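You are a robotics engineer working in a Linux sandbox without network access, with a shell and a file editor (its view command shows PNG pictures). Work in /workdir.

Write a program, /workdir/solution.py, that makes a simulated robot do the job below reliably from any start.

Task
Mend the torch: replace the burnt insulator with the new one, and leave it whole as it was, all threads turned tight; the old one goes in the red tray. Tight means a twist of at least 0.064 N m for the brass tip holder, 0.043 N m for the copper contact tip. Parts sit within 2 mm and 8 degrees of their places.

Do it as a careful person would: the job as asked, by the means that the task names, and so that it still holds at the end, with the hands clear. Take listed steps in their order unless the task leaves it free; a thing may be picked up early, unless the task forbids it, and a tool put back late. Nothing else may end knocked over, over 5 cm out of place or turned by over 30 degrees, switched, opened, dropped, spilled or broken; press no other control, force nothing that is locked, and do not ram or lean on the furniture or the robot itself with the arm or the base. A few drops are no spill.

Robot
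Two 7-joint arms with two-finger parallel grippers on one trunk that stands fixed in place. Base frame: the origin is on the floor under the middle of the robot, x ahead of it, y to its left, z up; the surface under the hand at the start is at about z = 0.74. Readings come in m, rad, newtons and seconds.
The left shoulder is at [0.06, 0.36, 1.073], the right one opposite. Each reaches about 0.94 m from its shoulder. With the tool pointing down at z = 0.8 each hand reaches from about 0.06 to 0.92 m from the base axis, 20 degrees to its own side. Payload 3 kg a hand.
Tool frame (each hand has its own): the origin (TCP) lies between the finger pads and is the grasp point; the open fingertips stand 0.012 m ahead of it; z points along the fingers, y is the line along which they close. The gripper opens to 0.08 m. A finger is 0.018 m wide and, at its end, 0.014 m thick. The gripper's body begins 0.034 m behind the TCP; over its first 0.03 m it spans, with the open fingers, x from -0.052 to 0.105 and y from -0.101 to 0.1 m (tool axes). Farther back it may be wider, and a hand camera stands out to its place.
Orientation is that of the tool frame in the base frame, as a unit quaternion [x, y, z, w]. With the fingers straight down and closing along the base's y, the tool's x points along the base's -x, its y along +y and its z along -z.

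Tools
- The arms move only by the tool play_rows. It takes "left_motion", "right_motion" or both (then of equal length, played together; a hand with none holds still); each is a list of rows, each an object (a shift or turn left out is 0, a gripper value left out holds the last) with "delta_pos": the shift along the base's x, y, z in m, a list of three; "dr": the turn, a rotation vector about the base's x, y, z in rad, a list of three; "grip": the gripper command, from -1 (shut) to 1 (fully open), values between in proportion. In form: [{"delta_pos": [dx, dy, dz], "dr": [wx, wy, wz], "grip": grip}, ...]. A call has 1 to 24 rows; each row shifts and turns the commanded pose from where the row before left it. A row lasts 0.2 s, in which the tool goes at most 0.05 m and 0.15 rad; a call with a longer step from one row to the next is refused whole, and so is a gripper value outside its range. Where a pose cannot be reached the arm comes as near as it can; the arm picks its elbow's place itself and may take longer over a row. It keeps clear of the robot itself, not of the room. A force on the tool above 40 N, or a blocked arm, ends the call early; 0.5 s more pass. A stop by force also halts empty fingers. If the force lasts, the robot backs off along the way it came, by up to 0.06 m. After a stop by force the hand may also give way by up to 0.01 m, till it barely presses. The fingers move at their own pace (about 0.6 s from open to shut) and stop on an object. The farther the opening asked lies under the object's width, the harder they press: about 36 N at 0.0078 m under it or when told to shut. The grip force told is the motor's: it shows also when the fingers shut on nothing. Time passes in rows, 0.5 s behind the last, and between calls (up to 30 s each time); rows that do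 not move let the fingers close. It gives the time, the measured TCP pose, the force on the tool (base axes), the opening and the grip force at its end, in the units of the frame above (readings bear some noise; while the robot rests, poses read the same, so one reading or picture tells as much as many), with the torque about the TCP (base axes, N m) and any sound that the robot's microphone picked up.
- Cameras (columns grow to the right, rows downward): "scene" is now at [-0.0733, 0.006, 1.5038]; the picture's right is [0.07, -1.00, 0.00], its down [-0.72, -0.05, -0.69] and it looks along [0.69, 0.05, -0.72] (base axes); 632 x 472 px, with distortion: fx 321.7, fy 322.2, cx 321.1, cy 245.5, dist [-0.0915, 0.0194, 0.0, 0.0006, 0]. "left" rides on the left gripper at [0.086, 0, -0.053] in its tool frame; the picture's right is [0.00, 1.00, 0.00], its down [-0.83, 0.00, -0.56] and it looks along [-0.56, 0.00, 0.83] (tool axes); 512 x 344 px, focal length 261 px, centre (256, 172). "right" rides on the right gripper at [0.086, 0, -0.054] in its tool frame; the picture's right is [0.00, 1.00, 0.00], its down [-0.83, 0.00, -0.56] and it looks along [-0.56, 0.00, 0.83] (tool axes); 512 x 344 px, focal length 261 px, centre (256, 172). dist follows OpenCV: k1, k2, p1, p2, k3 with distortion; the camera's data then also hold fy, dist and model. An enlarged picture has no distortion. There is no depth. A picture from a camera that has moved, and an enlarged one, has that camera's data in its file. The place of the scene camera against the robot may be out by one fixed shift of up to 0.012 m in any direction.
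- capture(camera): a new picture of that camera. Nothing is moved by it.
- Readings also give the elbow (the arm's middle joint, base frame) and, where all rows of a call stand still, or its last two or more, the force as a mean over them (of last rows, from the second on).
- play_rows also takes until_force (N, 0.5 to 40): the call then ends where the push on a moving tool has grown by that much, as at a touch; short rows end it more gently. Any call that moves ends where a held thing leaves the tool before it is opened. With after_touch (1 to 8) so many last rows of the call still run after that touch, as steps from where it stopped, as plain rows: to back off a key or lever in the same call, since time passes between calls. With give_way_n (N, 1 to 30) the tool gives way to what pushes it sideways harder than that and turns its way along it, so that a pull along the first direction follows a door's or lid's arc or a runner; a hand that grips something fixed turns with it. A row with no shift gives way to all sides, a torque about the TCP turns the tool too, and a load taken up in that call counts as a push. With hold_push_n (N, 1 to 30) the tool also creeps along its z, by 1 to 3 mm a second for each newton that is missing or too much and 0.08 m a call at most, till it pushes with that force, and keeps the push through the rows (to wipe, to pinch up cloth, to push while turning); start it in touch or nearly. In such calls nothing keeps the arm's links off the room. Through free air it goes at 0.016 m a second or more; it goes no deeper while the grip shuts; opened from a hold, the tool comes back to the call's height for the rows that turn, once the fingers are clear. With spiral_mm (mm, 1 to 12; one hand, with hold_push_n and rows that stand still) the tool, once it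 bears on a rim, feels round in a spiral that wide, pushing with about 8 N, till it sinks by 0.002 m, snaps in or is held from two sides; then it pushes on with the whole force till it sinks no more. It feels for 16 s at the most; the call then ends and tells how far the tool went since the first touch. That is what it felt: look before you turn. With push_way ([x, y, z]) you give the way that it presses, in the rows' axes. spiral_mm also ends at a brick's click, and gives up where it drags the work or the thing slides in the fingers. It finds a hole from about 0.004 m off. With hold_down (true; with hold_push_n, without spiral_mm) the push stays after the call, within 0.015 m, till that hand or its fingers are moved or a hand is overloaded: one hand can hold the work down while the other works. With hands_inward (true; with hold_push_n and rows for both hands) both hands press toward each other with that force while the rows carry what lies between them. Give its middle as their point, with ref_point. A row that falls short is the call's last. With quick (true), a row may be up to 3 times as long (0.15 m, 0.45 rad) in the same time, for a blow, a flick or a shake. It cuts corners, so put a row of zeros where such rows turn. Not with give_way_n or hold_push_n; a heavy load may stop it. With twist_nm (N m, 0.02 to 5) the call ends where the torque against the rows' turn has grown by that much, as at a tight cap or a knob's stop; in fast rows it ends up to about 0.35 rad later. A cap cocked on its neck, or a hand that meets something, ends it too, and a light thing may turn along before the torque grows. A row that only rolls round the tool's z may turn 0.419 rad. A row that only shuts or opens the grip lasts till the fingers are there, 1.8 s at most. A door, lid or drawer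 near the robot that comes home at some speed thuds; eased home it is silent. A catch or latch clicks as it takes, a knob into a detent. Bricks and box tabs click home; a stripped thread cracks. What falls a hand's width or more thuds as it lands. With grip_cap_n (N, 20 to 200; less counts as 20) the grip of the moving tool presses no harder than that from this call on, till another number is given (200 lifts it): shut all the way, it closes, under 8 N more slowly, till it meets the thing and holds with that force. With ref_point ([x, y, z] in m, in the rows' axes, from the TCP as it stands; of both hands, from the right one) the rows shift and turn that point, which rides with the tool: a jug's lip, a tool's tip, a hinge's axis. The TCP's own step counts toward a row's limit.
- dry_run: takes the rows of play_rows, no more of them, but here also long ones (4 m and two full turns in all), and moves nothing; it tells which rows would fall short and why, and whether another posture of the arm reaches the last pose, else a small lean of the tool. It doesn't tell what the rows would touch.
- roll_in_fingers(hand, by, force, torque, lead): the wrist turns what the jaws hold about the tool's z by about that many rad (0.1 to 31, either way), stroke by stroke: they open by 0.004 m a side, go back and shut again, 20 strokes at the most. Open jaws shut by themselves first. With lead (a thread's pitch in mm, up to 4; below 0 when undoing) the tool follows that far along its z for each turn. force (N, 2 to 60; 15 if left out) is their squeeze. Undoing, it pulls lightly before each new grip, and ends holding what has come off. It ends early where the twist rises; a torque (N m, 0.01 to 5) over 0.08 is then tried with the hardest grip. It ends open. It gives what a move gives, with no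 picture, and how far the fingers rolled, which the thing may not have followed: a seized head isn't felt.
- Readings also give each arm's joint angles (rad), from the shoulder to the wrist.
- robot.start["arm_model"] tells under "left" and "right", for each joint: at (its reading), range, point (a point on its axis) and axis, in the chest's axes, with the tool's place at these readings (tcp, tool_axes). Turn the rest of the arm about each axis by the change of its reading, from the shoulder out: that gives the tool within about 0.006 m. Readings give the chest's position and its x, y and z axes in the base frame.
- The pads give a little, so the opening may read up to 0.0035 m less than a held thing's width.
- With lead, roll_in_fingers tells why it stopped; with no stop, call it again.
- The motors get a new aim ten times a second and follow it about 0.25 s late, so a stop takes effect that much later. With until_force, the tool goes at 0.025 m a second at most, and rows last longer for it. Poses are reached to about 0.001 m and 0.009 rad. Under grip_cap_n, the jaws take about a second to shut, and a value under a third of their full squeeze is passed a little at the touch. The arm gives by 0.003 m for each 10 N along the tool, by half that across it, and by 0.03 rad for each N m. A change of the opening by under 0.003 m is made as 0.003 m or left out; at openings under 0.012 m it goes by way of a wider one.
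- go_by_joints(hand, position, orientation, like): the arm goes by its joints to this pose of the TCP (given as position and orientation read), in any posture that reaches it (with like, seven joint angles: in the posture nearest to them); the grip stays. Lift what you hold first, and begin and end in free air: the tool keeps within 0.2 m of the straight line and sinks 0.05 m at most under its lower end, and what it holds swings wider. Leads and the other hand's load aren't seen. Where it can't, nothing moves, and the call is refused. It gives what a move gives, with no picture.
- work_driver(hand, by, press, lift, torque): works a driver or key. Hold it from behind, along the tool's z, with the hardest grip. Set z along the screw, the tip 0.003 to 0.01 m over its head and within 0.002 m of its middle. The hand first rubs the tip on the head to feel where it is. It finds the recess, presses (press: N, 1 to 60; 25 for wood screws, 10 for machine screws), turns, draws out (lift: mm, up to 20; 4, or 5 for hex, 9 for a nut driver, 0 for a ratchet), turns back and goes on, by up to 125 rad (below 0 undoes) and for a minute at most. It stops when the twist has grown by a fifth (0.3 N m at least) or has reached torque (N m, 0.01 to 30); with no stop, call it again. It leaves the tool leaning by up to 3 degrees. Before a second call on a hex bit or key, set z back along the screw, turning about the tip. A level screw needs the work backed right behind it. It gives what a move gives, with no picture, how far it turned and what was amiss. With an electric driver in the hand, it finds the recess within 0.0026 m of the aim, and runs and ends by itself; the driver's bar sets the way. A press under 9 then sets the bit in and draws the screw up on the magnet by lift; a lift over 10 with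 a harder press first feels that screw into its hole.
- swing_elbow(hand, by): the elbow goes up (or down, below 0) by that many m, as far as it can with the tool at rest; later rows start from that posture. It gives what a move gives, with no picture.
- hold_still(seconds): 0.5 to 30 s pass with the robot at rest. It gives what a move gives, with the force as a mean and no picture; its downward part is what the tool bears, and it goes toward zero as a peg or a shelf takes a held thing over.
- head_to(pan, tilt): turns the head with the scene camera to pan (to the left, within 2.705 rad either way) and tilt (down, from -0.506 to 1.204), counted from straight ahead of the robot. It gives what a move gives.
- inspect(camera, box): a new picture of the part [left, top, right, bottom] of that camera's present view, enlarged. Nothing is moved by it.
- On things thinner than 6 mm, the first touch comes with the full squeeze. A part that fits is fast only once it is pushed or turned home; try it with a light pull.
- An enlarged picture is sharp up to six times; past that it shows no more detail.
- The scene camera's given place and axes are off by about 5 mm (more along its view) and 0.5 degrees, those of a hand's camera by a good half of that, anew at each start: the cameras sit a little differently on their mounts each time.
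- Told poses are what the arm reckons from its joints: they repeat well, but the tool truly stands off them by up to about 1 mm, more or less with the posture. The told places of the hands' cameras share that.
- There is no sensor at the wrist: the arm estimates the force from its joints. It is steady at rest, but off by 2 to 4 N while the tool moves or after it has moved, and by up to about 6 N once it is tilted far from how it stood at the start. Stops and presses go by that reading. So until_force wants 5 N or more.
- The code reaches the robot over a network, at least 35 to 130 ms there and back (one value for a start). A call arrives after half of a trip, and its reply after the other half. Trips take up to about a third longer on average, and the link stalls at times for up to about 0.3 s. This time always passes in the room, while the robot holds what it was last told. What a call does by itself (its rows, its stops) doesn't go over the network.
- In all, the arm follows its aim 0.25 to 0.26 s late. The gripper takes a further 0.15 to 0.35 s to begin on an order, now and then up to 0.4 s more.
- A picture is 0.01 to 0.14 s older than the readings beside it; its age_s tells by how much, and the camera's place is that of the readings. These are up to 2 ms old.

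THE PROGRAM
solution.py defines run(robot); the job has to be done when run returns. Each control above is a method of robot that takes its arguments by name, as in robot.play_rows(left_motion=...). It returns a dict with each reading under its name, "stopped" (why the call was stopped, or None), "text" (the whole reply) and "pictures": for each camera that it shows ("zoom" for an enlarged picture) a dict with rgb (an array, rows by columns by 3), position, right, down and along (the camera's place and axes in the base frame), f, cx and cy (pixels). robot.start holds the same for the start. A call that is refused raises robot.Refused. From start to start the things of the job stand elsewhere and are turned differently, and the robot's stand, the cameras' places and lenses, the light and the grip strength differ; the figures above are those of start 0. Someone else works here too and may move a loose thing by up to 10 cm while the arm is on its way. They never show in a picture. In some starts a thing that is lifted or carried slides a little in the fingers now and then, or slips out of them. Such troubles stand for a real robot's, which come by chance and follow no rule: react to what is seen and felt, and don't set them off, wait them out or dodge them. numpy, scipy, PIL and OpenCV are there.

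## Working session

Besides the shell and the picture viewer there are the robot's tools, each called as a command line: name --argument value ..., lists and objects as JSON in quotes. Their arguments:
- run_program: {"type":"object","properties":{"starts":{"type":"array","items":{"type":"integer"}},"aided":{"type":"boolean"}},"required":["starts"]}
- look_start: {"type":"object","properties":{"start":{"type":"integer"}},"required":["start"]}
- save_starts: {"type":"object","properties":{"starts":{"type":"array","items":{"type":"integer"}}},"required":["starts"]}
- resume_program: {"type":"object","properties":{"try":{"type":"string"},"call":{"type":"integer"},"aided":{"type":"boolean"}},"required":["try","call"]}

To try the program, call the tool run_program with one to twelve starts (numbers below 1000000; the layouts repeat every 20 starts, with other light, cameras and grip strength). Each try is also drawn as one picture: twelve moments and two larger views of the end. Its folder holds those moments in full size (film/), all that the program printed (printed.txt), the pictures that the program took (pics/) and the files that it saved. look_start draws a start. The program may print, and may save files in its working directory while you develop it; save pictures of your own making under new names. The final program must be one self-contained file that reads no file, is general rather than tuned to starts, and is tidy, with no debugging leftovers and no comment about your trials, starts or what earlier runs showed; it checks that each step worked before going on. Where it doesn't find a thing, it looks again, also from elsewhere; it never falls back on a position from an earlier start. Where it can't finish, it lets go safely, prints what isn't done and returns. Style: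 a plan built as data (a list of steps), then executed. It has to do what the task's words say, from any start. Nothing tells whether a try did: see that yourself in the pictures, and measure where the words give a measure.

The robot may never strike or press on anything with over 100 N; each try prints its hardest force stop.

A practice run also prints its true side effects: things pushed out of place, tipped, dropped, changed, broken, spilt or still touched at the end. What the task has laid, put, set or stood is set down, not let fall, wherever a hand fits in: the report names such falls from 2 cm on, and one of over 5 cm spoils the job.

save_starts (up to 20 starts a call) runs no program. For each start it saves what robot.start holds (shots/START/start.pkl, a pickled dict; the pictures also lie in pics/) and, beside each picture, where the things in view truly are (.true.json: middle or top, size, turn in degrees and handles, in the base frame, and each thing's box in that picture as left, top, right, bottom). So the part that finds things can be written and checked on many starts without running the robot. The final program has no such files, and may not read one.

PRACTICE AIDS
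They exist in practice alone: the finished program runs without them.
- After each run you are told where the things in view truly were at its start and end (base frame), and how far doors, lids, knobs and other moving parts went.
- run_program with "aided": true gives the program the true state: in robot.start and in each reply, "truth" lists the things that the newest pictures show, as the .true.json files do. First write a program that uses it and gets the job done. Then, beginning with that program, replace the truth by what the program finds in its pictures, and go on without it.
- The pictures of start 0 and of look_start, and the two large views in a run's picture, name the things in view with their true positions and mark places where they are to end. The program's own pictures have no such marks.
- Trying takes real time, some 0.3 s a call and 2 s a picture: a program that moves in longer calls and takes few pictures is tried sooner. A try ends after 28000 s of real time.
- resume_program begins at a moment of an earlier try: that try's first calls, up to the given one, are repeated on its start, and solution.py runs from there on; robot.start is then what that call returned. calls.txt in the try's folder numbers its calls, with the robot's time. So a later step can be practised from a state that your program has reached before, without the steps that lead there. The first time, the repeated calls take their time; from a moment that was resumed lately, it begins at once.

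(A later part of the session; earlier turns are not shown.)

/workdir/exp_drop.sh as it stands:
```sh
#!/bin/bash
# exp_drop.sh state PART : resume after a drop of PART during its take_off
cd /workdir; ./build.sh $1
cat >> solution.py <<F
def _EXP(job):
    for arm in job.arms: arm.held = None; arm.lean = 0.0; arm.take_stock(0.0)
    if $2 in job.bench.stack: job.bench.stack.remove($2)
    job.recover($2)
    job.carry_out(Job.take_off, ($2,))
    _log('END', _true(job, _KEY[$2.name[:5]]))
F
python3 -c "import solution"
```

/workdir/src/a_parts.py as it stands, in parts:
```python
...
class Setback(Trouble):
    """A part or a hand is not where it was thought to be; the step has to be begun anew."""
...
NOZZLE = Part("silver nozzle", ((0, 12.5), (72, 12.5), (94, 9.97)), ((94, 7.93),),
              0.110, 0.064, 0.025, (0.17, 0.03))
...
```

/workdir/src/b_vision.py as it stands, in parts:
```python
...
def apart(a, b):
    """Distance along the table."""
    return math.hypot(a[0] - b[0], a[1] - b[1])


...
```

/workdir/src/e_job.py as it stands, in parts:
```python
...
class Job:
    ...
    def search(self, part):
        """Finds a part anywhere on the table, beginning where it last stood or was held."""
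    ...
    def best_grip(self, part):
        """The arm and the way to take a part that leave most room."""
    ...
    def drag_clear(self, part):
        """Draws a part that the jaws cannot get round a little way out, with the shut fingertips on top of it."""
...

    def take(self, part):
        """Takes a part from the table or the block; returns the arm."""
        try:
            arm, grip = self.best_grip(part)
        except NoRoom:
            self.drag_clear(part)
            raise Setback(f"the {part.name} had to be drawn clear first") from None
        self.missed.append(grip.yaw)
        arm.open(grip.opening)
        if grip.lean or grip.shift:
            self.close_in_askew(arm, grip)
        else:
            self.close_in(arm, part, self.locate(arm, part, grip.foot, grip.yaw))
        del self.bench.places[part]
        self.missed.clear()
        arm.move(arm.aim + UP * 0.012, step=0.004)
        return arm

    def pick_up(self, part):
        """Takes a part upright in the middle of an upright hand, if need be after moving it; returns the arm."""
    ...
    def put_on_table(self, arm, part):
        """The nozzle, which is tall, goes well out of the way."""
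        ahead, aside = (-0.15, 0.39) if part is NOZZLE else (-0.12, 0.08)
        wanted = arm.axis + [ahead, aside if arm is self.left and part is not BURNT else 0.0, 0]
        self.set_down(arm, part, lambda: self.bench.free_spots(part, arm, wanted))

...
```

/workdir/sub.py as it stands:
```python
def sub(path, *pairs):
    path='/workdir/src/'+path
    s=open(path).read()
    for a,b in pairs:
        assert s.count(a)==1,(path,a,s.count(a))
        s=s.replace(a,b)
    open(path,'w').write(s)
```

resume_program --try "053_start67" --call 520 --aided true

```text
start 67: the program ran to its end; ended at 1434 s after 389 calls; force stops 0; side effects: mig burnt was dropped, not set down; picture: runs/065_start67/film.png
truly, at the start (base frame, m): new insulator middle [0.558, -0.006, 0.746], turned 0.0 degrees; copper contact tip middle [0.6, -0.08, 0.927], turned -90.0 degrees; silver nozzle middle [0.6, -0.08, 0.897], turned -90.0 degrees; mig scrap top [0.678, -0.253, 0.744], turned -90.0 degrees; grooved yellow roller middle [0.575, 0.23, 0.746], turned -90.0 degrees; grooved yellow roller middle [0.643, 0.23, 0.746], turned -90.0 degrees; plain black roller middle [0.575, 0.3, 0.746], turned -90.0 degrees; grooved blue roller middle [0.643, 0.3, 0.746], turned -90.0 degrees; red axle cap middle [0.711, 0.3, 0.746], turned -90.0 degrees
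truly, at the end (base frame, m): new insulator middle [0.558, -0.006, 0.746], turned 0.0 degrees; blue spacer ring middle [0.427, 0.009, 0.744], turned -75.0 degrees; white gas diffuser middle [0.481, 0.002, 0.75], turned -93.0 degrees; brass tip holder middle [0.471, 0.052, 0.755], turned 15.0 degrees; copper contact tip middle [0.623, 0.096, 0.761], turned -60.0 degrees; silver nozzle middle [0.451, 0.31, 0.787], turned -90.0 degrees; burnt insulator middle [0.417, 0.323, 0.749], turned -127.0 degrees; mig scrap top [0.678, -0.253, 0.744], turned -90.0 degrees
Trying again: the right arm does not reach [0.41 0.32 1.05].
Trying again: the right arm does not reach [0.41 0.32 1.05].
Trying again: the right arm does not reach [0.41 0.32 1.05].
Trying again: the right arm does not reach [0.41 0.32 1.05].
Trying again: the right arm does not reach [0.41 0.32 1.05].
Trying again: the right arm does not reach [0.41 0.32 1.05].
Trying again: the right arm does not reach [0.41 0.32 1.05].
Trying again: the right arm does not reach [0.41 0.32 1.05].
Trying again: the right arm does not reach [0.41 0.32 1.05].
Trying again: the right arm does not reach [0.41 0.32 1.05].
Trying again: the right arm does not reach [0.41 0.32 1.05].
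Trying again: the right arm does not reach [0.41 0.32 1.05].
Trying again: the right arm does not reach [0.41 0.32 1.05].
Trying again: the right arm does not reach [0.41 0.32 1.05].
Trying again: the right arm does not reach [0.41 0.32 1.05].
Trying again: the right arm does not reach [0.41 0.32 1.05].
Trying again: the right arm does not reach [0.41 0.32 1.05].
Trying again: the right arm does not reach [0.41 0.32 1.05].
Trying again: the right arm does not reach [0.41 0.32 1.05].
Trying again: the right arm does not reach [0.41 0.32 1.05].
Stopped: too many setbacks. Not done: experiment
calls 888 time 1433.9 real 445
```

```bash
cd /workdir && cut -c1-200 runs/065*/log.txt | head -14; awk '{print $1,$2,$16,$17,$18,"|",$19,$20,$21,$22,$23,$24,$25}' runs/065*/joints.txt | sed -n 6,26p
```

```text
== [503] t=790.3 experiment
[510] identify insula @[410.8 325.7 749.7] err=[-1.4 -0.9 0.7] tilt=90 yaw=-127.0 match=[0.16 0.53] up=0.0 tint=0.02 out=True
[511] identify insula @[410.8 325.8 749.7] err=[-1.5 -0.9 0.7] tilt=90 yaw=-127.0 match=[0.16 0.53] up=0.0 tint=0.03 out=True
[514] room insula @[411.6 323. 773.4] room=2.0 pose=[165. 25.] opening=0.0 arm=right
[523] SLIP why=the right arm does not reach [0.41 0.32 1.05]
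[529] identify insula @[410.6 326. 749.7] err=[-1.6 -0.6 0.7] tilt=90 yaw=-127.0 match=[0.17 0.54] up=0.0 tint=0.02 out=True
[530] identify insula @[410.5 326. 749.7] err=[-1.7 -0.7 0.7] tilt=90 yaw=-127.0 match=[0.16 0.54] up=0.0 tint=0.02 out=True
[533] room insula @[411.4 323.2 773.4] room=2.0 pose=[165. 25.] opening=0.0 arm=right
[542] SLIP why=the right arm does not reach [0.41 0.32 1.05]
[548] identify insula @[410.7 326.1 749.7] err=[-1.6 -0.5 0.7] tilt=90 yaw=-127.0 match=[0.16 0.54] up=0.0 tint=0.02 out=True
[549] identify insula @[410.7 326.1 749.7] err=[-1.5 -0.5 0.7] tilt=90 yaw=-127.0 match=[0.17 0.54] up=0.0 tint=0.02 out=True
[552] room insula @[411.5 323.4 773.4] room=2.0 pose=[165. 25.] opening=0.0 arm=right
[561] SLIP why=the right arm does not reach [0.41 0.32 1.05]
[567] identify insula @[410.7 325.7 749.7] err=[-1.5 -0.9 0.7] tilt=90 yaw=-127.0 match=[0.16 0.54] up=0.0 tint=0.03 out=True
513 play_rows 0.3296 -0.4804 1.1302 | 0.129 -0.951 -0.415 2.641 -0.337 1.417 -0.072
515 play_rows 0.3298 -0.4803 1.1301 | 0.131 -0.944 -0.415 2.635 -0.335 1.422 -0.072
516 play_rows 0.3298 -0.4804 1.1301 | 0.131 -0.944 -0.415 2.635 -0.335 1.422 -0.072
517 play_rows 0.3298 -0.4802 1.1301 | 0.131 -0.944 -0.415 2.635 -0.335 1.422 -0.072
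518 play_rows 0.4038 0.2612 1.0552 | 1.079 0.559 0.12 1.339 -0.482 1.323 -1.339
519 play_rows 0.4076 0.302 1.0519 | 1.1 0.674 0.134 1.175 -0.529 1.319 -1.464
520 play_rows 0.4076 0.3018 1.0516 | 1.1 0.674 0.134 1.176 -0.529 1.318 -1.463
521 play_rows 0.4076 0.3018 1.0516 | 1.1 0.674 0.134 1.176 -0.529 1.318 -1.463
522 play_rows 0.4076 0.3018 1.0516 | 1.1 0.674 0.134 1.176 -0.529 1.318 -1.463
523 play_rows 0.4076 0.3018 1.0516 | 1.1 0.674 0.134 1.176 -0.529 1.318 -1.463
524 play_rows 0.4076 0.3018 1.0516 | 1.1 0.674 0.134 1.176 -0.529 1.318 -1.463
525 play_rows 0.3329 -0.4495 1.1254 | 0.195 -0.949 -0.386 2.655 -0.314 1.431 -0.094
526 play_rows 0.3307 -0.4809 1.1291 | 0.129 -0.946 -0.417 2.639 -0.339 1.414 -0.061
527 go_by_joints 0.3302 -0.4801 1.1301 | -0.119 -0.883 -0.23 2.648 -0.183 1.368 -0.234
528 play_rows 0.33 -0.4805 1.1302 | -0.119 -0.883 -0.232 2.648 -0.185 1.368 -0.232
532 play_rows 0.3302 -0.4802 1.1302 | -0.119 -0.883 -0.232 2.648 -0.185 1.368 -0.232
534 play_rows 0.3301 -0.4802 1.1303 | -0.119 -0.883 -0.232 2.648 -0.185 1.368 -0.232
535 play_rows 0.3301 -0.4802 1.1303 | -0.119 -0.883 -0.232 2.648 -0.185 1.368 -0.232
536 play_rows 0.3302 -0.4799 1.1303 | -0.117 -0.883 -0.232 2.648 -0.183 1.368 -0.232
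537 play_rows 0.4038 0.2622 1.0553 | 0.853 0.599 0.44 1.323 -0.653 1.384 -1.26
538 play_rows 0.408 0.3012 1.052 | 0.909 0.709 0.436 1.166 -0.716 1.382 -1.384
```

```bash
cd /workdir && python3 - <<'E'
from sub import sub
sub('e_job.py',
('''    def take(self, part):
        """Takes a part from the table or the block; returns the arm."""
        try:
            arm, grip = self.best_grip(part)
        except NoRoom:
            self.drag_clear(part)
            raise Setback(f"the {part.name} had to be drawn clear first") from None
''','''    def make_room(self, part):
        """Moves the tall nozzle away if it is next to a part, else draws the part clear."""
        places = self.bench.places
        if part is not NOZZLE and NOZZLE in places and apart(places[part][0], places[NOZZLE][0]) < 0.12:
            self.missed.clear()
            self.put_on_table(self.pick_up(NOZZLE), NOZZLE)
        else:
            self.drag_clear(part)

    def take(self, part):
        """Takes a part from the table or the block; returns the arm."""
        if part not in self.bench.places:
            self.search(part)
        try:
            arm, grip = self.best_grip(part)
        except NoRoom:
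            self.make_room(part)
            raise Setback(f"there was no room for the hand at the {part.name}") from None
'''))
E
./exp_drop.sh runs/053_start67/state_0499.pkl BURNT
```

```text
(no output)
```

resume_program --try "053_start67" --call 520 --aided true

```text
start 67: the program ran to its end; ended at 979 s after 123 calls; force stops 0; side effects: none; picture: runs/066_start67/film.png
truly, at the start (base frame, m): new insulator middle [0.558, -0.006, 0.746], turned 0.0 degrees; copper contact tip middle [0.6, -0.08, 0.927], turned -90.0 degrees; silver nozzle middle [0.6, -0.08, 0.897], turned -90.0 degrees; mig scrap top [0.678, -0.253, 0.744], turned -90.0 degrees; grooved yellow roller middle [0.575, 0.23, 0.746], turned -90.0 degrees; grooved yellow roller middle [0.643, 0.23, 0.746], turned -90.0 degrees; plain black roller middle [0.575, 0.3, 0.746], turned -90.0 degrees; grooved blue roller middle [0.643, 0.3, 0.746], turned -90.0 degrees; red axle cap middle [0.711, 0.3, 0.746], turned -90.0 degrees
truly, at the end (base frame, m): new insulator middle [0.558, -0.006, 0.746], turned 0.0 degrees; white gas diffuser middle [0.481, 0.002, 0.75], turned -93.0 degrees; brass tip holder middle [0.471, 0.052, 0.755], turned 15.0 degrees; copper contact tip middle [0.623, 0.096, 0.761], turned -60.0 degrees; silver nozzle middle [0.386, 0.179, 0.787], turned -90.0 degrees; burnt insulator middle [0.683, -0.254, 0.75], turned -44.0 degrees; mig scrap top [0.678, -0.253, 0.744], turned -90.0 degrees; red tray middle [0.678, -0.253, 0.752], turned -90.0 degrees; torch leaflet middle [0.934, -0.164, 0.873], turned -101.0 degrees; long holed plate middle [0.704, -0.59, 0.77], turned -90.0 degrees; long plain rib middle [0.652, -0.59,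 0.77], turned -90.0 degrees; long holed plate middle [0.756, -0.59, 0.77], turned -90.0 degrees; long plain rib middle [0.808, -0.59, 0.77], turned -90.0 degrees
Trying again: there was no room for the hand at the burnt insulator.
The torch is mended.
calls 622 time 978.4 real 139
```

```bash
cd /workdir && cp -r src old/src_v9 && python3 final.py && python3 -c "import solution" && cp solution.py old/final/v2.py && grep -n "open(\|pickle\|truth\|_log" solution.py | head
```

```text
1748 lines
610:    def open(self, width):
1243:        arm.open(0.0)
1270:        arm.open(grip.opening)
1325:        arm.open(arm.width + SPARE if arm.held else gape(part))
1467:        arm.open(gape(part))
1480:        arm.open(gape(part))
1672:            arm.open(gape(part))
```

run_program --starts '[2004,2018,2000,2001,2002,2003,2005,2006,2007,2008,2009,2010]' --aided false

```text
start 2004: the program ran to its end; ended at 1145 s after 792 calls; force stops 0; side effects: none; picture: runs/067_start2004/film.png
truly, at the start (base frame, m): new insulator middle [0.534, 0.049, 0.746], turned 3.0 degrees; copper contact tip middle [0.55, 0.12, 0.927], turned -90.0 degrees; silver nozzle middle [0.55, 0.12, 0.897], turned -90.0 degrees; mig scrap top [0.57, -0.048, 0.744], turned -63.0 degrees; long plain rib middle [0.602, -0.39, 0.77], turned -90.0 degrees; long holed plate middle [0.654, -0.39, 0.77], turned -90.0 degrees; long holed plate middle [0.706, -0.39, 0.77], turned -90.0 degrees; long plain rib middle [0.758, -0.39, 0.77], turned -90.0 degrees; red tray middle [0.57, -0.048, 0.752], turned -63.0 degrees
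truly, at the end (base frame, m): silver nozzle middle [0.55, 0.12, 0.897], turned -90.0 degrees; burnt insulator middle [0.576, -0.047, 0.75], turned -120.0 degrees; mig scrap top [0.57, -0.048, 0.744], turned -63.0 degrees; plain black roller middle [0.525, 0.5, 0.746], turned -90.0 degrees; grooved yellow roller middle [0.525, 0.43, 0.746], turned -90.0 degrees; grooved blue roller middle [0.525, 0.57, 0.746], turned -90.0 degrees
Trying again: the brass tip holder has left the left hand.
Trying again: the new insulator has slid in the fingers.
The torch is mended.

start 2018: the program ran to its end; ended at 1037 s after 745 calls; force stops 0; side effects: none; picture: runs/067_start2018/film.png
truly, at the start (base frame, m): new insulator middle [0.668, 0.012, 0.746], turned 119.0 degrees; copper contact tip middle [0.55, 0.12, 0.927], turned -90.0 degrees; silver nozzle middle [0.55, 0.12, 0.897], turned -90.0 degrees; mig scrap top [0.425, -0.002, 0.744], turned -48.0 degrees; grooved yellow roller middle [0.525, 0.43, 0.746], turned -90.0 degrees
truly, at the end (base frame, m): copper contact tip middle [0.55, 0.12, 0.927], turned -120.0 degrees; silver nozzle middle [0.55, 0.12, 0.897], turned -90.0 degrees; burnt insulator middle [0.431, -0.002, 0.75], turned -105.0 degrees; mig scrap top [0.425, -0.002, 0.744], turned -48.0 degrees; plain black roller middle [0.525, 0.5, 0.746], turned -90.0 degrees; grooved yellow roller middle [0.525, 0.43, 0.746], turned -90.0 degrees; grooved blue roller middle [0.525, 0.57, 0.746], turned -90.0 degrees
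The torch is mended.

start 2000: the program ran to its end; ended at 1007 s after 705 calls; force stops 0; side effects: none; picture: runs/067_start2000/film.png
truly, at the start (base frame, m): new insulator middle [0.547, 0.158, 0.746], turned 47.0 degrees; copper contact tip middle [0.55, 0.02, 0.927], turned -90.0 degrees; silver nozzle middle [0.55, 0.02, 0.897], turned -90.0 degrees; mig scrap top [0.537, -0.125, 0.744], turned 152.0 degrees; grooved yellow roller middle [0.593, 0.33, 0.746], turned -90.0 degrees; grooved yellow roller middle [0.525, 0.33, 0.746], turned -90.0 degrees; grooved blue roller middle [0.593, 0.4, 0.746], turned -90.0 degrees; red axle cap middle [0.661, 0.4, 0.746], turned -90.0 degrees; plain black roller middle [0.525, 0.4, 0.746], turned -90.0 degrees; plain black roller middle [0.593, 0.47, 0.746], turned -90.0 degrees; red axle cap middle [0.661, 0.47, 0.746], turned -90.0 degrees; grooved blue roller middle [0.525, 0.47, 0.746], turned -90.0 degrees; torch leaflet middle [0.843, 0.087, 0.873], turned -79.0 degrees
truly, at the end (base frame, m): silver nozzle middle [0.55, 0.02, 0.897], turned -89.0 degrees; burnt insulator middle [0.542, -0.123, 0.75], turned -89.0 degrees; mig scrap top [0.537, -0.125, 0.744], turned 152.0 degrees; grooved blue roller middle [0.525, 0.47, 0.746], turned -90.0 degrees; plain black roller middle [0.525, 0.4, 0.746], turned -90.0 degrees
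Trying again: the new insulator is no longer where it stood.
The torch is mended.

start 2001: the program ran to its end; ended at 970 s after 679 calls; force stops 0; side effects: none; picture: runs/067_start2001/film.png
truly, at the start (base frame, m): new insulator middle [0.671, 0.208, 0.746], turned 147.0 degrees; copper contact tip middle [0.6, 0.12, 0.927], turned -90.0 degrees; silver nozzle middle [0.6, 0.12, 0.897], turned -90.0 degrees; mig scrap top [0.555, 0.051, 0.744], turned -154.0 degrees
truly, at the end (base frame, m): copper contact tip middle [0.6, 0.12, 0.927], turned 120.0 degrees; silver nozzle middle [0.601, 0.12, 0.897], turned -90.0 degrees; burnt insulator middle [0.56, 0.053, 0.75], turned -45.0 degrees; mig scrap top [0.555, 0.051, 0.744], turned -154.0 degrees
The torch is mended.

start 2002: the program ran to its end; ended at 1041 s after 752 calls; force stops 0; side effects: none; picture: runs/067_start2002/film.png
truly, at the start (base frame, m): new insulator middle [0.554, -0.243, 0.746], turned 84.0 degrees; silver nozzle middle [0.55, -0.08, 0.897], turned -90.0 degrees; mig scrap top [0.471, -0.06, 0.744], turned 44.0 degrees; drive gear middle [0.525, 0.61, 0.75], turned -90.0 degrees; drive gear middle [0.525, 0.68, 0.75], turned -83.0 degrees; drive gear middle [0.593, 0.61, 0.75], turned -76.0 degrees; drive gear middle [0.593, 0.68, 0.75], turned -69.0 degrees; black thumb nut middle [0.661, 0.61, 0.753], turned -90.0 degrees; grooved blue roller middle [0.525, 0.37, 0.746], turned -90.0 degrees
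truly, at the end (base frame, m): copper contact tip middle [0.55, -0.08, 0.927], turned 120.0 degrees; silver nozzle middle [0.55, -0.08, 0.897], turned -91.0 degrees; burnt insulator middle [0.477, -0.059, 0.75], turned -105.0 degrees; mig scrap top [0.471, -0.06, 0.744], turned 44.0 degrees; grooved blue roller middle [0.525, 0.37, 0.746], turned -90.0 degrees; drive gear middle [0.525, 0.61, 0.75], turned -90.0 degrees
The torch is mended.

start 2003: the program ran to its end; ended at 980 s after 707 calls; force stops 0; side effects: none; picture: runs/067_start2003/film.png
truly, at the start (base frame, m): new insulator middle [0.56, 0.188, 0.746], turned 93.0 degrees; copper contact tip middle [0.55, 0.07, 0.927], turned -90.0 degrees; silver nozzle middle [0.55, 0.07, 0.897], turned -90.0 degrees; mig scrap top [0.568, -0.104, 0.744], turned 74.0 degrees; red tray middle [0.568, -0.104, 0.752], turned 74.0 degrees; torch leaflet middle [0.842, 0.08, 0.873], turned -79.0 degrees
truly, at the end (base frame, m): silver nozzle middle [0.55, 0.07, 0.898], turned -89.0 degrees; burnt insulator middle [0.573, -0.103, 0.75], turned -45.0 degrees; mig scrap top [0.568, -0.104, 0.744], turned 74.0 degrees; plain black roller middle [0.525, 0.45, 0.746], turned -90.0 degrees; grooved blue roller middle [0.525, 0.52, 0.746], turned -90.0 degrees; grooved yellow roller middle [0.525, 0.38, 0.746], turned -90.0 degrees
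Trying again: the blue spacer ring is no longer where it stood.
The torch is mended.

start 2005: the program ran to its end; ended at 1011 s after 704 calls; force stops 0; side effects: none; picture: runs/067_start2005/film.png
truly, at the start (base frame, m): new insulator middle [0.662, -0.024, 0.746], turned 152.0 degrees; copper contact tip middle [0.55, 0.12, 0.927], turned -90.0 degrees; silver nozzle middle [0.55, 0.12, 0.897], turned -90.0 degrees; mig scrap top [0.538, -0.028, 0.744], turned -73.0 degrees
truly, at the end (base frame, m): copper contact tip middle [0.55, 0.12, 0.927], turned -122.0 degrees; silver nozzle middle [0.551, 0.12, 0.898], turned -91.0 degrees; burnt insulator middle [0.542, -0.027, 0.75], turned -135.0 degrees; mig scrap top [0.538, -0.028, 0.744], turned -73.0 degrees; plain black roller middle [0.525, 0.5, 0.746], turned -90.0 degrees; grooved yellow roller middle [0.525, 0.43, 0.746], turned -90.0 degrees; grooved blue roller middle [0.525, 0.57, 0.746], turned -90.0 degrees
The torch is mended.

start 2006: the program ran to its end; ended at 981 s after 692 calls; force stops 0; side effects: none; picture: runs/067_start2006/film.png
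truly, at the start (base frame, m): new insulator middle [0.621, 0.109, 0.746], turned -72.0 degrees; copper contact tip middle [0.55, 0.02, 0.927], turned -90.0 degrees; silver nozzle middle [0.55, 0.02, 0.897], turned -90.0 degrees; mig scrap top [0.532, -0.096, 0.744], turned -99.0 degrees; red tray middle [0.532, -0.096, 0.752], turned -99.0 degrees; grooved yellow roller middle [0.525, 0.33, 0.746], turned -90.0 degrees; grooved yellow roller middle [0.593, 0.33, 0.746], turned -90.0 degrees; plain black roller middle [0.525, 0.4, 0.746], turned -90.0 degrees; grooved blue roller middle [0.593, 0.4, 0.746], turned -90.0 degrees
truly, at the end (base frame, m): silver nozzle middle [0.55, 0.02, 0.897], turned -89.0 degrees; burnt insulator middle [0.537, -0.095, 0.75], turned -45.0 degrees; mig scrap top [0.532, -0.096, 0.744], turned -99.0 degrees; grooved blue roller middle [0.525, 0.47, 0.746], turned -90.0 degrees; plain black roller middle [0.525, 0.4, 0.746], turned -90.0 degrees
The torch is mended.

start 2007: the program ran to its end; ended at 1035 s after 728 calls; force stops 0; side effects: none; picture: runs/067_start2007/film.png
truly, at the start (base frame, m): new insulator middle [0.558, -0.006, 0.746], turned 0.0 degrees; silver nozzle middle [0.6, -0.08, 0.897], turned -90.0 degrees; mig scrap top [0.678, -0.254, 0.744], turned -90.0 degrees; grooved yellow roller middle [0.575, 0.23, 0.746], turned -90.0 degrees; plain black roller middle [0.575, 0.3, 0.746], turned -90.0 degrees
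truly, at the end (base frame, m): silver nozzle middle [0.6, -0.08, 0.897], turned -90.0 degrees; burnt insulator middle [0.684, -0.25, 0.75], turned -150.0 degrees; mig scrap top [0.678, -0.254, 0.744], turned -90.0 degrees
The torch is mended.

start 2008: the program ran to its end; ended at 979 s after 696 calls; force stops 0; side effects: none; picture: runs/067_start2008/film.png
truly, at the start (base frame, m): new insulator middle [0.499, -0.026, 0.746], turned 130.0 degrees; copper contact tip middle [0.55, 0.02, 0.927], turned -90.0 degrees; silver nozzle middle [0.55, 0.02, 0.897], turned -90.0 degrees; mig scrap top [0.605, -0.151, 0.744], turned -81.0 degrees; grooved yellow roller middle [0.593, 0.33, 0.746], turned -90.0 degrees; grooved yellow roller middle [0.525, 0.33, 0.746], turned -90.0 degrees; red axle cap middle [0.661, 0.4, 0.746], turned -90.0 degrees; grooved blue roller middle [0.593, 0.4, 0.746], turned -90.0 degrees; torch leaflet middle [0.91, 0.002, 0.873], turned -83.0 degrees
truly, at the end (base frame, m): silver nozzle middle [0.55, 0.02, 0.897], turned -90.0 degrees; burnt insulator middle [0.61, -0.151, 0.75], turned -135.0 degrees; mig scrap top [0.605, -0.151, 0.744], turned -81.0 degrees; grooved blue roller middle [0.525, 0.47, 0.746], turned -90.0 degrees; plain black roller middle [0.525, 0.4, 0.746], turned -90.0 degrees
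The torch is mended.

start 2009: the program ran to its end; ended at 1048 s after 763 calls; force stops 0; side effects: none; picture: runs/067_start2009/film.png
truly, at the start (base frame, m): new insulator middle [0.675, -0.034, 0.746], turned 74.0 degrees; copper contact tip middle [0.55, 0.12, 0.927], turned -90.0 degrees; silver nozzle middle [0.55, 0.12, 0.897], turned -90.0 degrees; mig scrap top [0.45, 0.043, 0.744], turned 154.0 degrees; long plain rib middle [0.602, -0.39, 0.77], turned -90.0 degrees; long holed plate middle [0.654, -0.39, 0.77], turned -90.0 degrees; long holed plate middle [0.706, -0.39, 0.77], turned -90.0 degrees
truly, at the end (base frame, m): copper contact tip middle [0.55, 0.12, 0.927], turned 119.0 degrees; silver nozzle middle [0.55, 0.12, 0.897], turned -90.0 degrees; burnt insulator middle [0.455, 0.042, 0.75], turned -90.0 degrees; mig scrap top [0.45, 0.044, 0.744], turned 154.0 degrees; plain black roller middle [0.525, 0.5, 0.746], turned -90.0 degrees; grooved yellow roller middle [0.525, 0.43, 0.746], turned -90.0 degrees; grooved blue roller middle [0.525, 0.57, 0.746], turned -90.0 degrees
Trying again: the brass tip holder is no longer where it stood.
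The torch is mended.

start 2010: the program ran to its end; ended at 1026 s after 694 calls; force stops 0; side effects: none; picture: runs/067_start2010/film.png
truly, at the start (base frame, m): new insulator middle [0.53, 0.012, 0.746], turned 7.0 degrees; copper contact tip middle [0.6, -0.03, 0.927], turned -90.0 degrees; silver nozzle middle [0.6, -0.03, 0.897], turned -90.0 degrees; mig scrap top [0.611, -0.224, 0.744], turned 161.0 degrees; grooved yellow roller middle [0.575, 0.28, 0.746], turned -90.0 degrees; red tray middle [0.611, -0.224, 0.752], turned 161.0 degrees; grooved yellow roller middle [0.643, 0.28, 0.746], turned -90.0 degrees; plain black roller middle [0.575, 0.35, 0.746], turned -90.0 degrees
truly, at the end (base frame, m): silver nozzle middle [0.6, -0.03, 0.898], turned -90.0 degrees; burnt insulator middle [0.616, -0.224, 0.75], turned -91.0 degrees; mig scrap top [0.611, -0.224, 0.744], turned 161.0 degrees
The torch is mended.
```

```bash
cd /workdir && ls runs/067_start2004/ runs/067_start2004/film; head -c 1500 runs/067_start2004/calls.txt; echo; for d in runs/067_*; do echo $d $(grep -c . $d/calls.txt) $(grep -o -i "crack\|thud\|snap\|click" $d/calls.txt | sort | uniq -c | tr '\n' ' '); done
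```

```text
runs/067_start2004/:
calls.txt
film
film.png
pics
printed.txt
solution.py

runs/067_start2004/film:
00_0s.png
01_32s.png
02_82s.png
03_125s.png
04_175s.png
05_274s.png
06_380s.png
07_586s.png
08_686s.png
09_804s.png
10_990s.png
11_1145s.png
1 2.5 s play_rows
2 5.5 s play_rows
3 5.6 s capture
4 5.8 s inspect
5 9.4 s play_rows
6 9.5 s inspect
7 11.1 s play_rows
8 11.2 s inspect
9 15.0 s play_rows
10 15.1 s inspect
11 18.8 s play_rows
12 18.8 s inspect
13 20.6 s play_rows
14 20.7 s inspect
15 22.4 s play_rows
16 22.5 s inspect
17 23.6 s play_rows
18 23.7 s inspect
19 27.2 s play_rows
20 27.3 s inspect
21 30.8 s play_rows
22 30.9 s inspect
23 32.4 s play_rows
24 32.5 s inspect
25 35.2 s play_rows
26 35.3 s inspect
27 37.6 s play_rows
28 37.7 s capture
29 38.7 s play_rows
30 41.7 s play_rows
31 45.9 s play_rows
32 46.9 s play_rows
33 47.0 s inspect
34 48.6 s play_rows
35 48.6 s inspect
36 52.4 s play_rows
37 52.5 s inspect
38 56.2 s play_rows
39 56.3 s inspect
40 58.0 s play_rows
41 58.1 s inspect
42 59.8 s play_rows
43 59.9 s inspect
44 61.0 s play_rows
45 61.1 s inspect
46 64.6 s play_rows
47 65.6 s play_rows
48 65.7 s inspect
49 69.2 s play_rows
50 69.3 s inspect
51 70.8 s play_rows
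52 70.9 s inspect
53 73.7 s play_rows
54 73.8 s inspect
55 76.1 s play_rows
56 76.2 s capture
57 78.2 s play_rows
58 78.3 s capture
59 81.8 s play_rows
60 84.0 s play_rows
61 84.1 s capture
62 85.2 s play_rows
63 86.2 s play_rows
64 86.3 s capture
65 88.8 s play_rows
66 88.9 s inspect
67 89.1 s capture
68 90.4 s play_rows
69 91.6 s play_rows
70 92.6 s play_rows
71 92.7 s inspect
72 93.8 s play_rows
73 98.6 s play_rows
74 99.6 s play_rows
75 100.5 s play_rows
76 101.5 s play_rows
77 102.5 s play_rows
78 103.8 s play_rows
79 104.5 s play
runs/067_start2000 705
runs/067_start2001 679
runs/067_start2002 752
runs/067_start2003 707
runs/067_start2004 792
runs/067_start2005 704
runs/067_start2006 692
runs/067_start2007 728
runs/067_start2008 696
runs/067_start2009 763
runs/067_start2010 694
runs/067_start2018 745
```

View /workdir/runs/067_start2004/film.png

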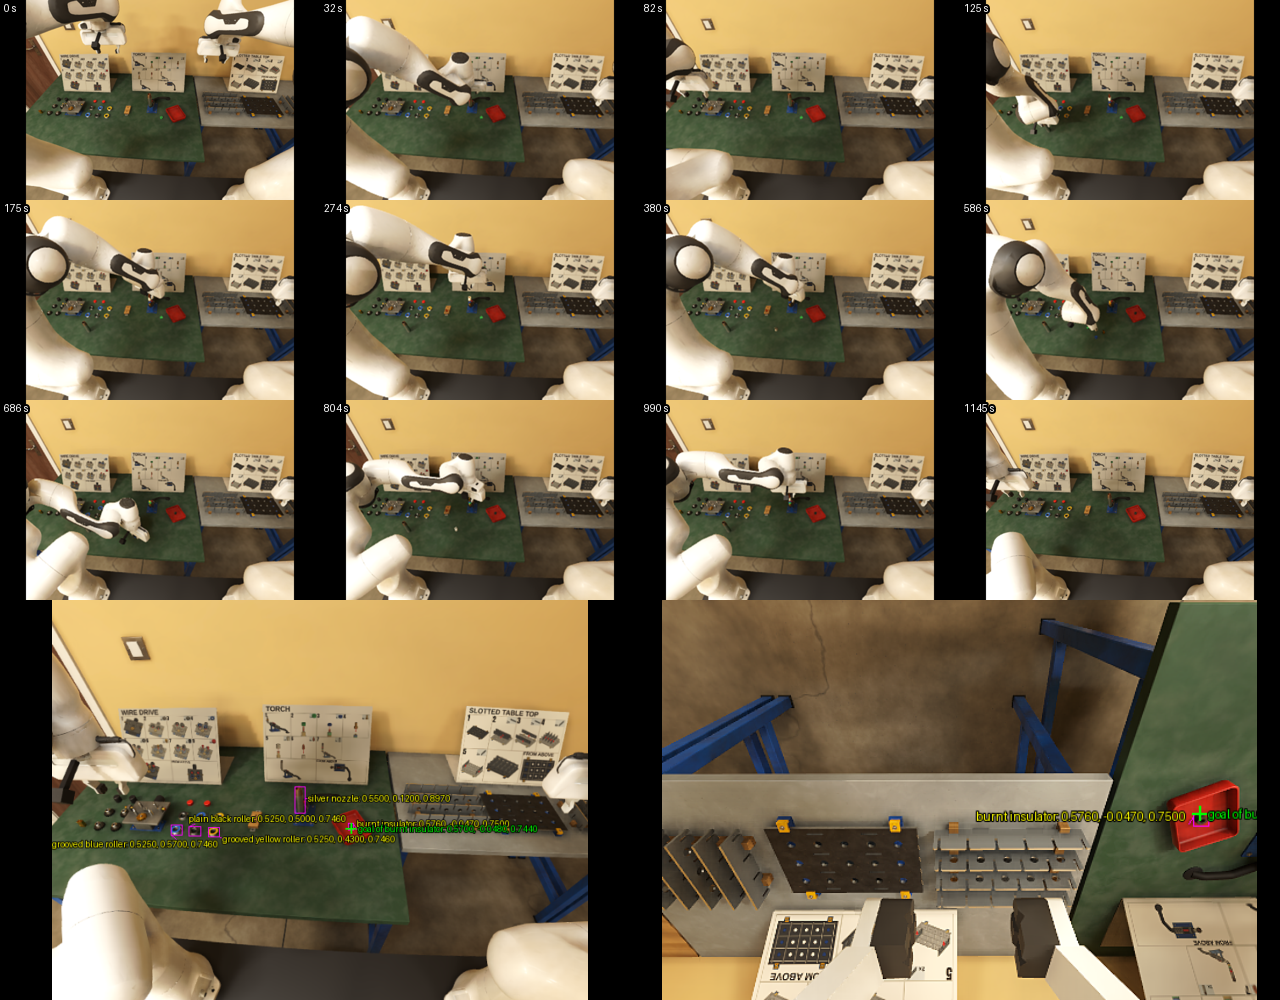

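```bash
cd /workdir && for d in runs/053_start6[1-8] runs/04[0-9]_start10*; do [ -f $d/log.txt ] || continue; if grep -q "yaw=" $d/log.txt; then echo "## $d"; for p in holder tip; do echo -n "$p: "; grep -E "(sight|in hand) $p .*yaw=|ride $p" $d/log.txt | sed -E 's/^\[([0-9]+)\] ([a-z]+).* yaw=([-0-9.]+).*/\1\2:\3/' | tr '\n' ' '; echo; done; fi; done 2>/dev/null | head -60
```

```text
## runs/053_start61
holder: 288sight:-90.0 414sight:43.0 420sight:43.0 423sight:43.0 428sight:43.0 443sight:90.0 581sight:90.0 584sight:90.0 589sight:90.0 596in:90.0 641sight:116.0 643sight:88.0 652sight:88.0 654sight:88.0 657sight:88.0 
tip: 97sight:-90.0 219sight:-164.0 225sight:-164.0 229sight:-164.0 233sight:-164.0 250in:179.0 259sight:179.0 739sight:179.0 742sight:179.0 747sight:179.0 754in:180.0 832ride:-15.0 835sight:179.0 
## runs/053_start62
holder: 311sight:-90.0 376sight:-164.0 
tip: 192sight:-90.0 272in:120.0 281sight:120.0 
## runs/053_start64
holder: 359sight:-90.0 488sight:60.0 494sight:60.0 497sight:60.0 502sight:60.0 571sight:-62.0 577sight:-62.0 580sight:-62.0 585sight:-62.0 600sight:-64.0 870sight:-64.0 873sight:-64.0 878sight:-64.0 885in:-64.0 948sight:-103.0 950sight:-128.0 959sight:-128.0 961sight:-128.0 964sight:-128.0 
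tip: 96sight:-90.0 210sight:62.0 288sight:26.0 294sight:26.0 297sight:26.0 302sight:26.0 319in:1.0 331sight:0.0 1097sight:0.0 1100sight:0.0 1105sight:0.0 1112in:1.0 1190ride:-14.0 1193sight:-2.0 
## runs/053_start67
holder: 292sight:-90.0 444sight:44.0 450sight:44.0 454sight:44.0 459sight:44.0 474sight:15.0 
tip: 100sight:-90.0 223sight:-45.0 229sight:-45.0 232sight:-45.0 235sight:-45.0 252in:-60.0 263sight:-60.0 
## runs/053_start68
holder: 329sight:-90.0 400sight:120.0 752sight:118.0 755sight:118.0 760sight:118.0 767in:118.0 833sight:164.0 835sight:137.0 842sight:137.0 844sight:137.0 847sight:137.0 
tip: 210sight:-90.0 293in:120.0 302sight:120.0 921sight:120.0 924sight:120.0 929sight:120.0 936in:118.0 950in:120.0 966sight:120.0 974sight:120.0 977sight:120.0 980sight:120.0 987in:119.0 1065ride:-17.0 1068sight:119.0 
## runs/049_start1004
holder: 201sight:-90.0 269sight:-104.0 404sight:-104.0 407sight:-104.0 412sight:-104.0 419in:-104.0 479sight:-81.0 481sight:-104.0 490sight:-104.0 492sight:-104.0 495sight:-104.0 
tip: 95sight:-90.0 163in:-120.0 172sight:-120.0 539sight:-120.0 542sight:-120.0 546sight:-120.0 553in:-120.0 630ride:-16.0 633sight:-120.0 
## runs/049_start1009
holder: 211sight:-90.0 279sight:-116.0 416sight:-116.0 419sight:-116.0 424sight:-116.0 431in:-116.0 494sight:-86.0 496sight:-115.0 503sight:-115.0 512sight:-115.0 514sight:-115.0 523sight:-115.0 525sight:-115.0 532sight:-115.0 534sight:-115.0 541sight:-115.0 543sight:-115.0 552sight:-115.0 554sight:-115.0 562sight:-115.0 564sight:-115.0 573sight:-115.0 575sight:-115.0 582sight:-115.0 584sight:-115.0 
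tip: 102sight:-90.0 174in:-120.0 183sight:-120.0 
```

```bash
cd /workdir && for r in 053_start68 053_start64 053_start61; do echo "## $r"; awk '/screw the tip holder/,/fit the diffuser/' runs/$r/log.txt | cut -c1-190; done | head -90
```

```text
## 053_start68
== [324] t=505.6 unscrew the tip holder
[329] sight holder @[550.2 20.2 888.2] err=[0.2 0.2 0.2] tilt=0 yaw=-90.0 match=0.55 tint=0.08 moved=[ 0. -0.15 -2.61]
[337] pull holder @[549.6 20.8 902.3] rise=0.0 force=[-3.2 0.3 -7.2]
[345] pull holder @[549.6 20.6 903.3] rise=0.0 force=[-3.7 -0.2 -7.3]
[353] pull holder @[549.9 20.5 904.8] rise=0.0 force=[ 2.1 -1.1 -8. ]
[363] pull holder @[549.9 20.7 905.2] rise=0.0 force=[ 0.9 0.1 -8. ]
[371] pull holder @[550.1 20.9 906.5] rise=0.0 force=[ 2.6 -1.1 -7.4]
[379] pull holder @[550.1 20.9 907.3] rise=0.0 force=[ 1.5 2.5 -7.4]
[387] pull holder @[550. 20.1 912.3] rise=3.9 force=[ 0.1 0. -0.1]
[388] room holder @[381.8 76.1 753.8] room=22.0 pose=[0. 0.] opening=31.5 arm=left
[392] room holder @[381.8 76.1 753.8] room=22.0 pose=[0. 0.] opening=31.5 arm=left
[400] sight holder @[382.1 76. 739.8] err=[ 0.1 0. -0.2] tilt=0 yaw=120.0 match=0.57 tint=0.03 moved=[ 0.71 -0.22 0. ]
== [400] t=623.0 lift off the spacer
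[405] sight ring @[550.2 19.9 880.2] err=[ 0.2 -0.1 0.2] tilt=0 yaw=-90.0 match=0.47 tint=0.1 moved=[-0. -0.49 -6.53]
   [417] heard: thud
DROPPED [('blue space', [0.466, -0.074, 0.744], -101.0, 180)]
[419] SLIP why=dropped on purpose
[425] identify ring @[466.6 -73.4 739.8] err=[ 0.6 0.6 -0.2] tilt=180 yaw=-101.0 match=[0.63] up=1.0 tint=0.15 out=True
[427] room ring @[466.6 -73.4 753.3] room=22.0 pose=[15. 0.] opening=32.0 arm=left
[430] sight ring @[467.1 -74. 739.8] err=[ 1.1 0. -0.2] tilt=180 yaw=-101.0 match=0.64 tint=0.15 moved=[ 0.49 -0.58 0. ]
[433] sight ring @[466.5 -74. 739.8] err=[ 0.5 -0. -0.2] tilt=180 yaw=-101.0 match=0.62 tint=0.12 moved=[-0.57 -0.06 0. ]
[437] sight ring @[466.2 -74. 739.8] err=[ 0.2 0. -0.2] tilt=180 yaw=-101.0 match=0.6 tint=0.14 moved=[-0.8 -0.07 0. ]
[440] room ring @[386.1 134.3 753.5] room=22.0 pose=[-60. 0.] opening=32.0 arm=left
[443] room ring @[386.1 134.3 753.5] room=22.0 pose=[-60. 0.] opening=32.0 arm=left
[453] sight ring @[385.7 133. 739.8] err=[-0.3 -0. -0.2] tilt=180 yaw=-175.0 match=0.58 tint=0.1 moved=[ 0.11 -0.11 0. ]
== [453] t=702.5 put the burnt insulator in the tray
[459] sight insula @[549.5 19. 868.6] err=[-0.5 -1. 0.6] tilt=0 yaw=-90.0 match=0.3 tint=0.02 moved=[ 0. -0.29 -12.39]
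   [471] heard: thud
DROPPED [('burnt insu', [0.462, -0.015, 0.749], 144.0, 90)]
[473] SLIP why=dropped on purpose
[481] identify insula @[459.6 -19.1 748.8] err=[ 1. 0.9 -0.2] tilt=90 yaw=144.0 match=[0.13 0.38] up=0.0 tint=0.07 out=True
[482] identify insula @[459.5 -19.2 748.8] err=[ 0.9 0.8 -0.2] tilt=90 yaw=144.0 match=[0.14 0.38] up=0.0 tint=0.06 out=True
[487] room insula @[459.5 -19.2 755.9] room=-4.1 pose=[-124.5 50. ] opening=32.0 arm=left
[495] lying insula @[466.3 -9.6 748.8] err=[ 0.7 0.6 -0.2] tilt=90 yaw=144.0 match=0.29 tint=0.22 heading=-126.0
[503] room insula @[350.3 -20.4 755.7] room=22.0 pose=[-150. -34.] opening=32.0 arm=left
[508] room insula @[377.1 -57.1 755.7] room=22.0 pose=[-225. -34.] opening=32.0 arm=left
[525] sight insula @[372.1 -51.5 739.8] err=[ 1.1 0.5 -0.2] tilt=0 yaw=-27.0 match=0.48 tint=0.14 moved=[-0.72 1.34 0. ]
[529] room insula @[372.1 -51.5 753.8] room=22.0 pose=[0. 0.] opening=32.0 arm=right
[533] sight insula @[371.2 -53.3 739.8] err=[ 0.2 -1.3 -0.2] tilt=0 yaw=-27.0 match=0.54 tint=0.2 moved=[-0.9 -1.83 0. ]
[536] sight insula @[371.1 -53.2 739.8] err=[ 0.1 -1.2 -0.2] tilt=0 yaw=-27.0 match=0.43 tint=0.06 moved=[-0.12 0.12 0. ]
[541] sight insula @[371.6 -53.3 739.8] err=[ 0.6 -1.3 -0.2] tilt=0 yaw=-27.0 match=0.42 tint=0.08 moved=[ 0.45 -0.1 0. ]
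[544] room insula @[ 614. -155.9 757.8] room=22.0 pose=[75. 0.] opening=32.0 arm=right
   [546] heard: thud
   [546] STOP stopped in row 5 (right hand): the held thing left the tool; the commanded pose is now the measured one
[547] SLIP why=the burnt insulator has left the right hand
[552] identify insula @[ 508.5 -169.7 748.9] err=[-0.6 -1.2 -0.1] tilt=90 yaw=-126.0 match=[0.14 0.46] up=0.0 tint=0.05 out=True
[553] identify insula @[ 508.5 -169.7 748.9] err=[-0.7 -1.3 -0.1] tilt=90 yaw=-126.0 match=[0.14 0.47] up=0.0 tint=0.05 out=True
[556] room insula @[ 518.2 -176.8 753.4] room=-5.8 pose=[-36. 0.] opening=32.0 arm=right
[560] lying insula @[ 508.3 -169.1 748.9] err=[-0.8 -0.7 -0.1] tilt=90 yaw=-126.0 match=0.4 tint=0.03 heading=-36.0
[568] room insula @[370.7 -14.7 754.1] room=22.0 pose=[-30. 0.] opening=32.0 arm=right
[571] room insula @[370.7 -14.7 754.1] room=22.0 pose=[-30. 0.] opening=32.0 arm=right
[582] lying insula @[360.2 -10. 748.9] err=[-0.6 -1. -0.1] tilt=90 yaw=-120.0 match=0.46 tint=0.03 heading=-29.91
[584] room insula @[370.6 -16. 756.1] room=22.0 pose=[-29.91 50. ] opening=32.0 arm=right
[589] lying insula @[360.7 -9.4 748.9] err=[-0.1 -0.4 -0.1] tilt=90 yaw=-120.0 match=0.49 tint=0.06 heading=-29.91
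[595] room insula @[394.5 -26.5 755.9] room=22.0 pose=[135. -34.] opening=32.0 arm=right
[599] room insula @[394.5 -26.5 755.9] room=22.0 pose=[135. -34.] opening=32.0 arm=right
[612] sight insula @[389.2 -22.2 739.9] err=[-0.8 -1.2 -0.1] tilt=180 yaw=-28.0 match=0.48 tint=0.11 moved=[-1.34 -0.21 0. ]
[614] room insula @[389.2 -22.2 753.9] room=22.0 pose=[0. 0.] opening=32.0 arm=right
[618] sight insula @[389.3 -22.3 739.9] err=[-0.7 -1.3 -0.1] tilt=180 yaw=-28.0 match=0.52 tint=0.17 moved=[ 0.08 -0.08 0. ]
[621] sight insula @[389.2 -22.1 739.9] err=[-0.8 -1.1 -0.1] tilt=180 yaw=-28.0 match=0.44 tint=0.06 moved=[-0.13 0.21 0. ]
[624] sight insula @[389. -22.1 739.9] err=[-1. -1.1 -0.1] tilt=180 yaw=-28.0 match=0.44 tint=0.06 moved=[-0.36 -0.05 0. ]
[627] room insula @[ 613.5 -157.3 758. ] room=22.0 pose=[90. 0.] opening=32.0 arm=right
[630] room insula @[ 611.8 -150.8 758. ] room=14.0 pose=[-45. 0.] opening=32.0 arm=right
[639] sight insula @[ 612. -151. 743.9] err=[-1. -1. -0.1] tilt=180 yaw=-73.0 match=0.54 tint=0.1 moved=[ 0.12 -0.66 0. ]
[642] identify insula @[ 611.9 -151. 743.9] err=[-1.1 -1. -0.1] tilt=180 yaw=-73.0 match=[0.52] up=1.0 tint=0.1 out=True
== [643] t=1035.2 fit the new insulator
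[648] room insula @[499.5 -24.7 755.2] room=8.0 pose=[ 30. -15.] opening=32.0 arm=left
[653] sight insula @[499.9 -25.1 739.8] err=[-0.1 -0.1 -0.2] tilt=0 yaw=130.0 match=0.58 tint=0.17 moved=[ 0.44 -0.42 0. ]
[659] room insula @[462. 146. 754.8] room=22.0 pose=[ 30. -15.] opening=32.0 arm=left
[663] room insula @[462. 146. 754.8] room=22.0 pose=[ 30. -15.] opening=32.0 arm=left
[676] sight insula @[463.2 146.3 739.8] err=[ 0.2 1.3 -0.2] tilt=0 yaw=131.0 match=0.62 tint=0.03 moved=[0.72 0.09 0. ]
[678] room insula @[463.2 146.3 753.8] room=22.0 pose=[15. 0.] opening=32.0 arm=left
[682] sight insula @[463. 145.9 739.8] err=[ 0. 0.9 -0.2] tilt=0 yaw=131.0 match=0.62 tint=0.14 moved=[-0.16 -0.36 0. ]
[685] sight insula @[463.2 146. 739.8] err=[ 0.2 1. -0.2] tilt=0 yaw=131.0 match=0.6 tint=0.18 moved=[0.16 0.08 0. ]
[688] sight insula @[463.4 146.1 739.8] err=[ 0.4 1.1 -0.2] tilt=0 yaw=131.0 match=0.59 tint=0.16 moved=[0.34 0.21 0. ]
[695] in hand insula @[551.2 20.4 908.6] err=[ 1.2 0.4 -0.4] tilt=0 yaw=113.0 match=0.52 moved=[ 0. -0.86 0.01]
[704] probe insula @[550.2 20.6 891.1] moved=[-0.06 0.24 -2.7 ] force=[0.2 0.5 0.5]
[707] down insula @[550.5 19.6 867.4] short=-0.4 force=[-2.9 1.3 6. ]
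[711] sight insula @[550.3 20.2 867.6] err=[ 0.3 0.2 -0.4] tilt=0 yaw=113.0 match=0.39 tint=0.09 moved=[ 0.05 -0.17 -3.19]
== [711] t=1141.8 fit the spacer
[714] room ring @[385.7 133. 753.3] room=22.0 pose=[-60. 0.] opening=32.0 arm=left
[718] sight ring @[385.4 133. 739.8] err=[-0.6 -0. -0.2] tilt=180 yaw=-175.0 match=0.59 tint=0.24 moved=[-0.28 -0.01 0. ]
[721] sight ring @[385. 132.8 739.8] err=[-1. -0.2 -0.2] tilt=180 yaw=-175.0 match=0.57 tint=0.03 moved=[-0.42 -0.15 0. ]
[725] sight ring @[384.5 132.5 739.8] err=[-1.5 -0.5 -0.2] tilt=180 yaw=-175.0 match=0.58 tint=0.05 moved=[-0.53 -0.23 0. ]
[732] in hand ring @[549.3 20.4 908.4] err=[-0.7 0.4 -0.6] tilt=180 yaw=-175.0 match=0.52 moved=[0. 0.51 0.35]
[739] probe ring @[550.1 19.8 890.6] moved=[-0.12 -0.57 -3.2 ] force=[-3.3 0. 0.6]
[740] down ring @[550. 20. 879.5] short=-0.3 force=[-5.6 1.5 4.2]
[744] sight ring @[550. 20.2 879.4] err=[-1. 0.2 -0.6] tilt=180 yaw=-172.0 match=0.53 tint=0.15 moved=[-0.24 -0.14 -3.41]
== [744] t=1188.9 screw the tip holder tight
```

```bash
cd /workdir && grep -n "def fit_spin" -A32 src/b_vision.py
```

```text
229:def fit_spin(view, part, foot):
230-    """The angle (0 to 60 degrees) at which an upright part's hexagon has a corner."""
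231-    spins = np.arange(60) * DEG
232-    matches = [view.edge_match(outline(part, foot, UPRIGHT, view.eye, spin), np.zeros((1, 3)), 2.5)[0]
233-               for spin in spins]
234-    return spins[np.argmax(matches)]
235-
236-
237-def fit_circles(view, centre, radii, ways, reach):
238-    """Where the middle of some level, concentric circles is, and how well they match."""
239-    points, tangents = joined([circle(radius) for radius in radii])
240-    shift, match = best_shift(view, (centre + points, tangents), ways, reach)
241-    return centre + shift, match
242-
243-
244-def tints_of(view, part, foot, attitude=UPRIGHT):
245-    """The colours on the side of a part that faces the camera and on its top."""
246-    heights = np.linspace(0.2, 0.8, 7) * part.height / MM
247-    rings = [circle(np.interp(h, *zip(*part.outside)) * MM, h * MM, 24) for h in heights]
248-    points, tangents = joined(rings)
249-    points, normals = foot + points @ attitude.T, np.cross(tangents, UP) @ attitude.T
250-    facing = (normals * unit(view.eye - points)).sum(1)
251-    side = points[facing > 0.6 * facing.max()]
252-    top = foot + circle((part.outside[-1][1] + part.bore[-1][1]) / 2 * MM, part.height, 24)[0] @ attitude.T
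253-    return np.array([np.median(sample(view.tints(), view.pixel(face)[None])[0], axis=0) for face in (side, top)])
254-
255-
256-def body_points(part, foot, attitude=UPRIGHT, margin=0.0):
257-    return foot + np.vstack([circle(r * MM + margin, h * MM + math.copysign(margin, h - 1), 16)[0]
258-                             for h, r in part.outside]) @ attitude.T
259-
260-
261-def hull_of(pixels, shape):
```

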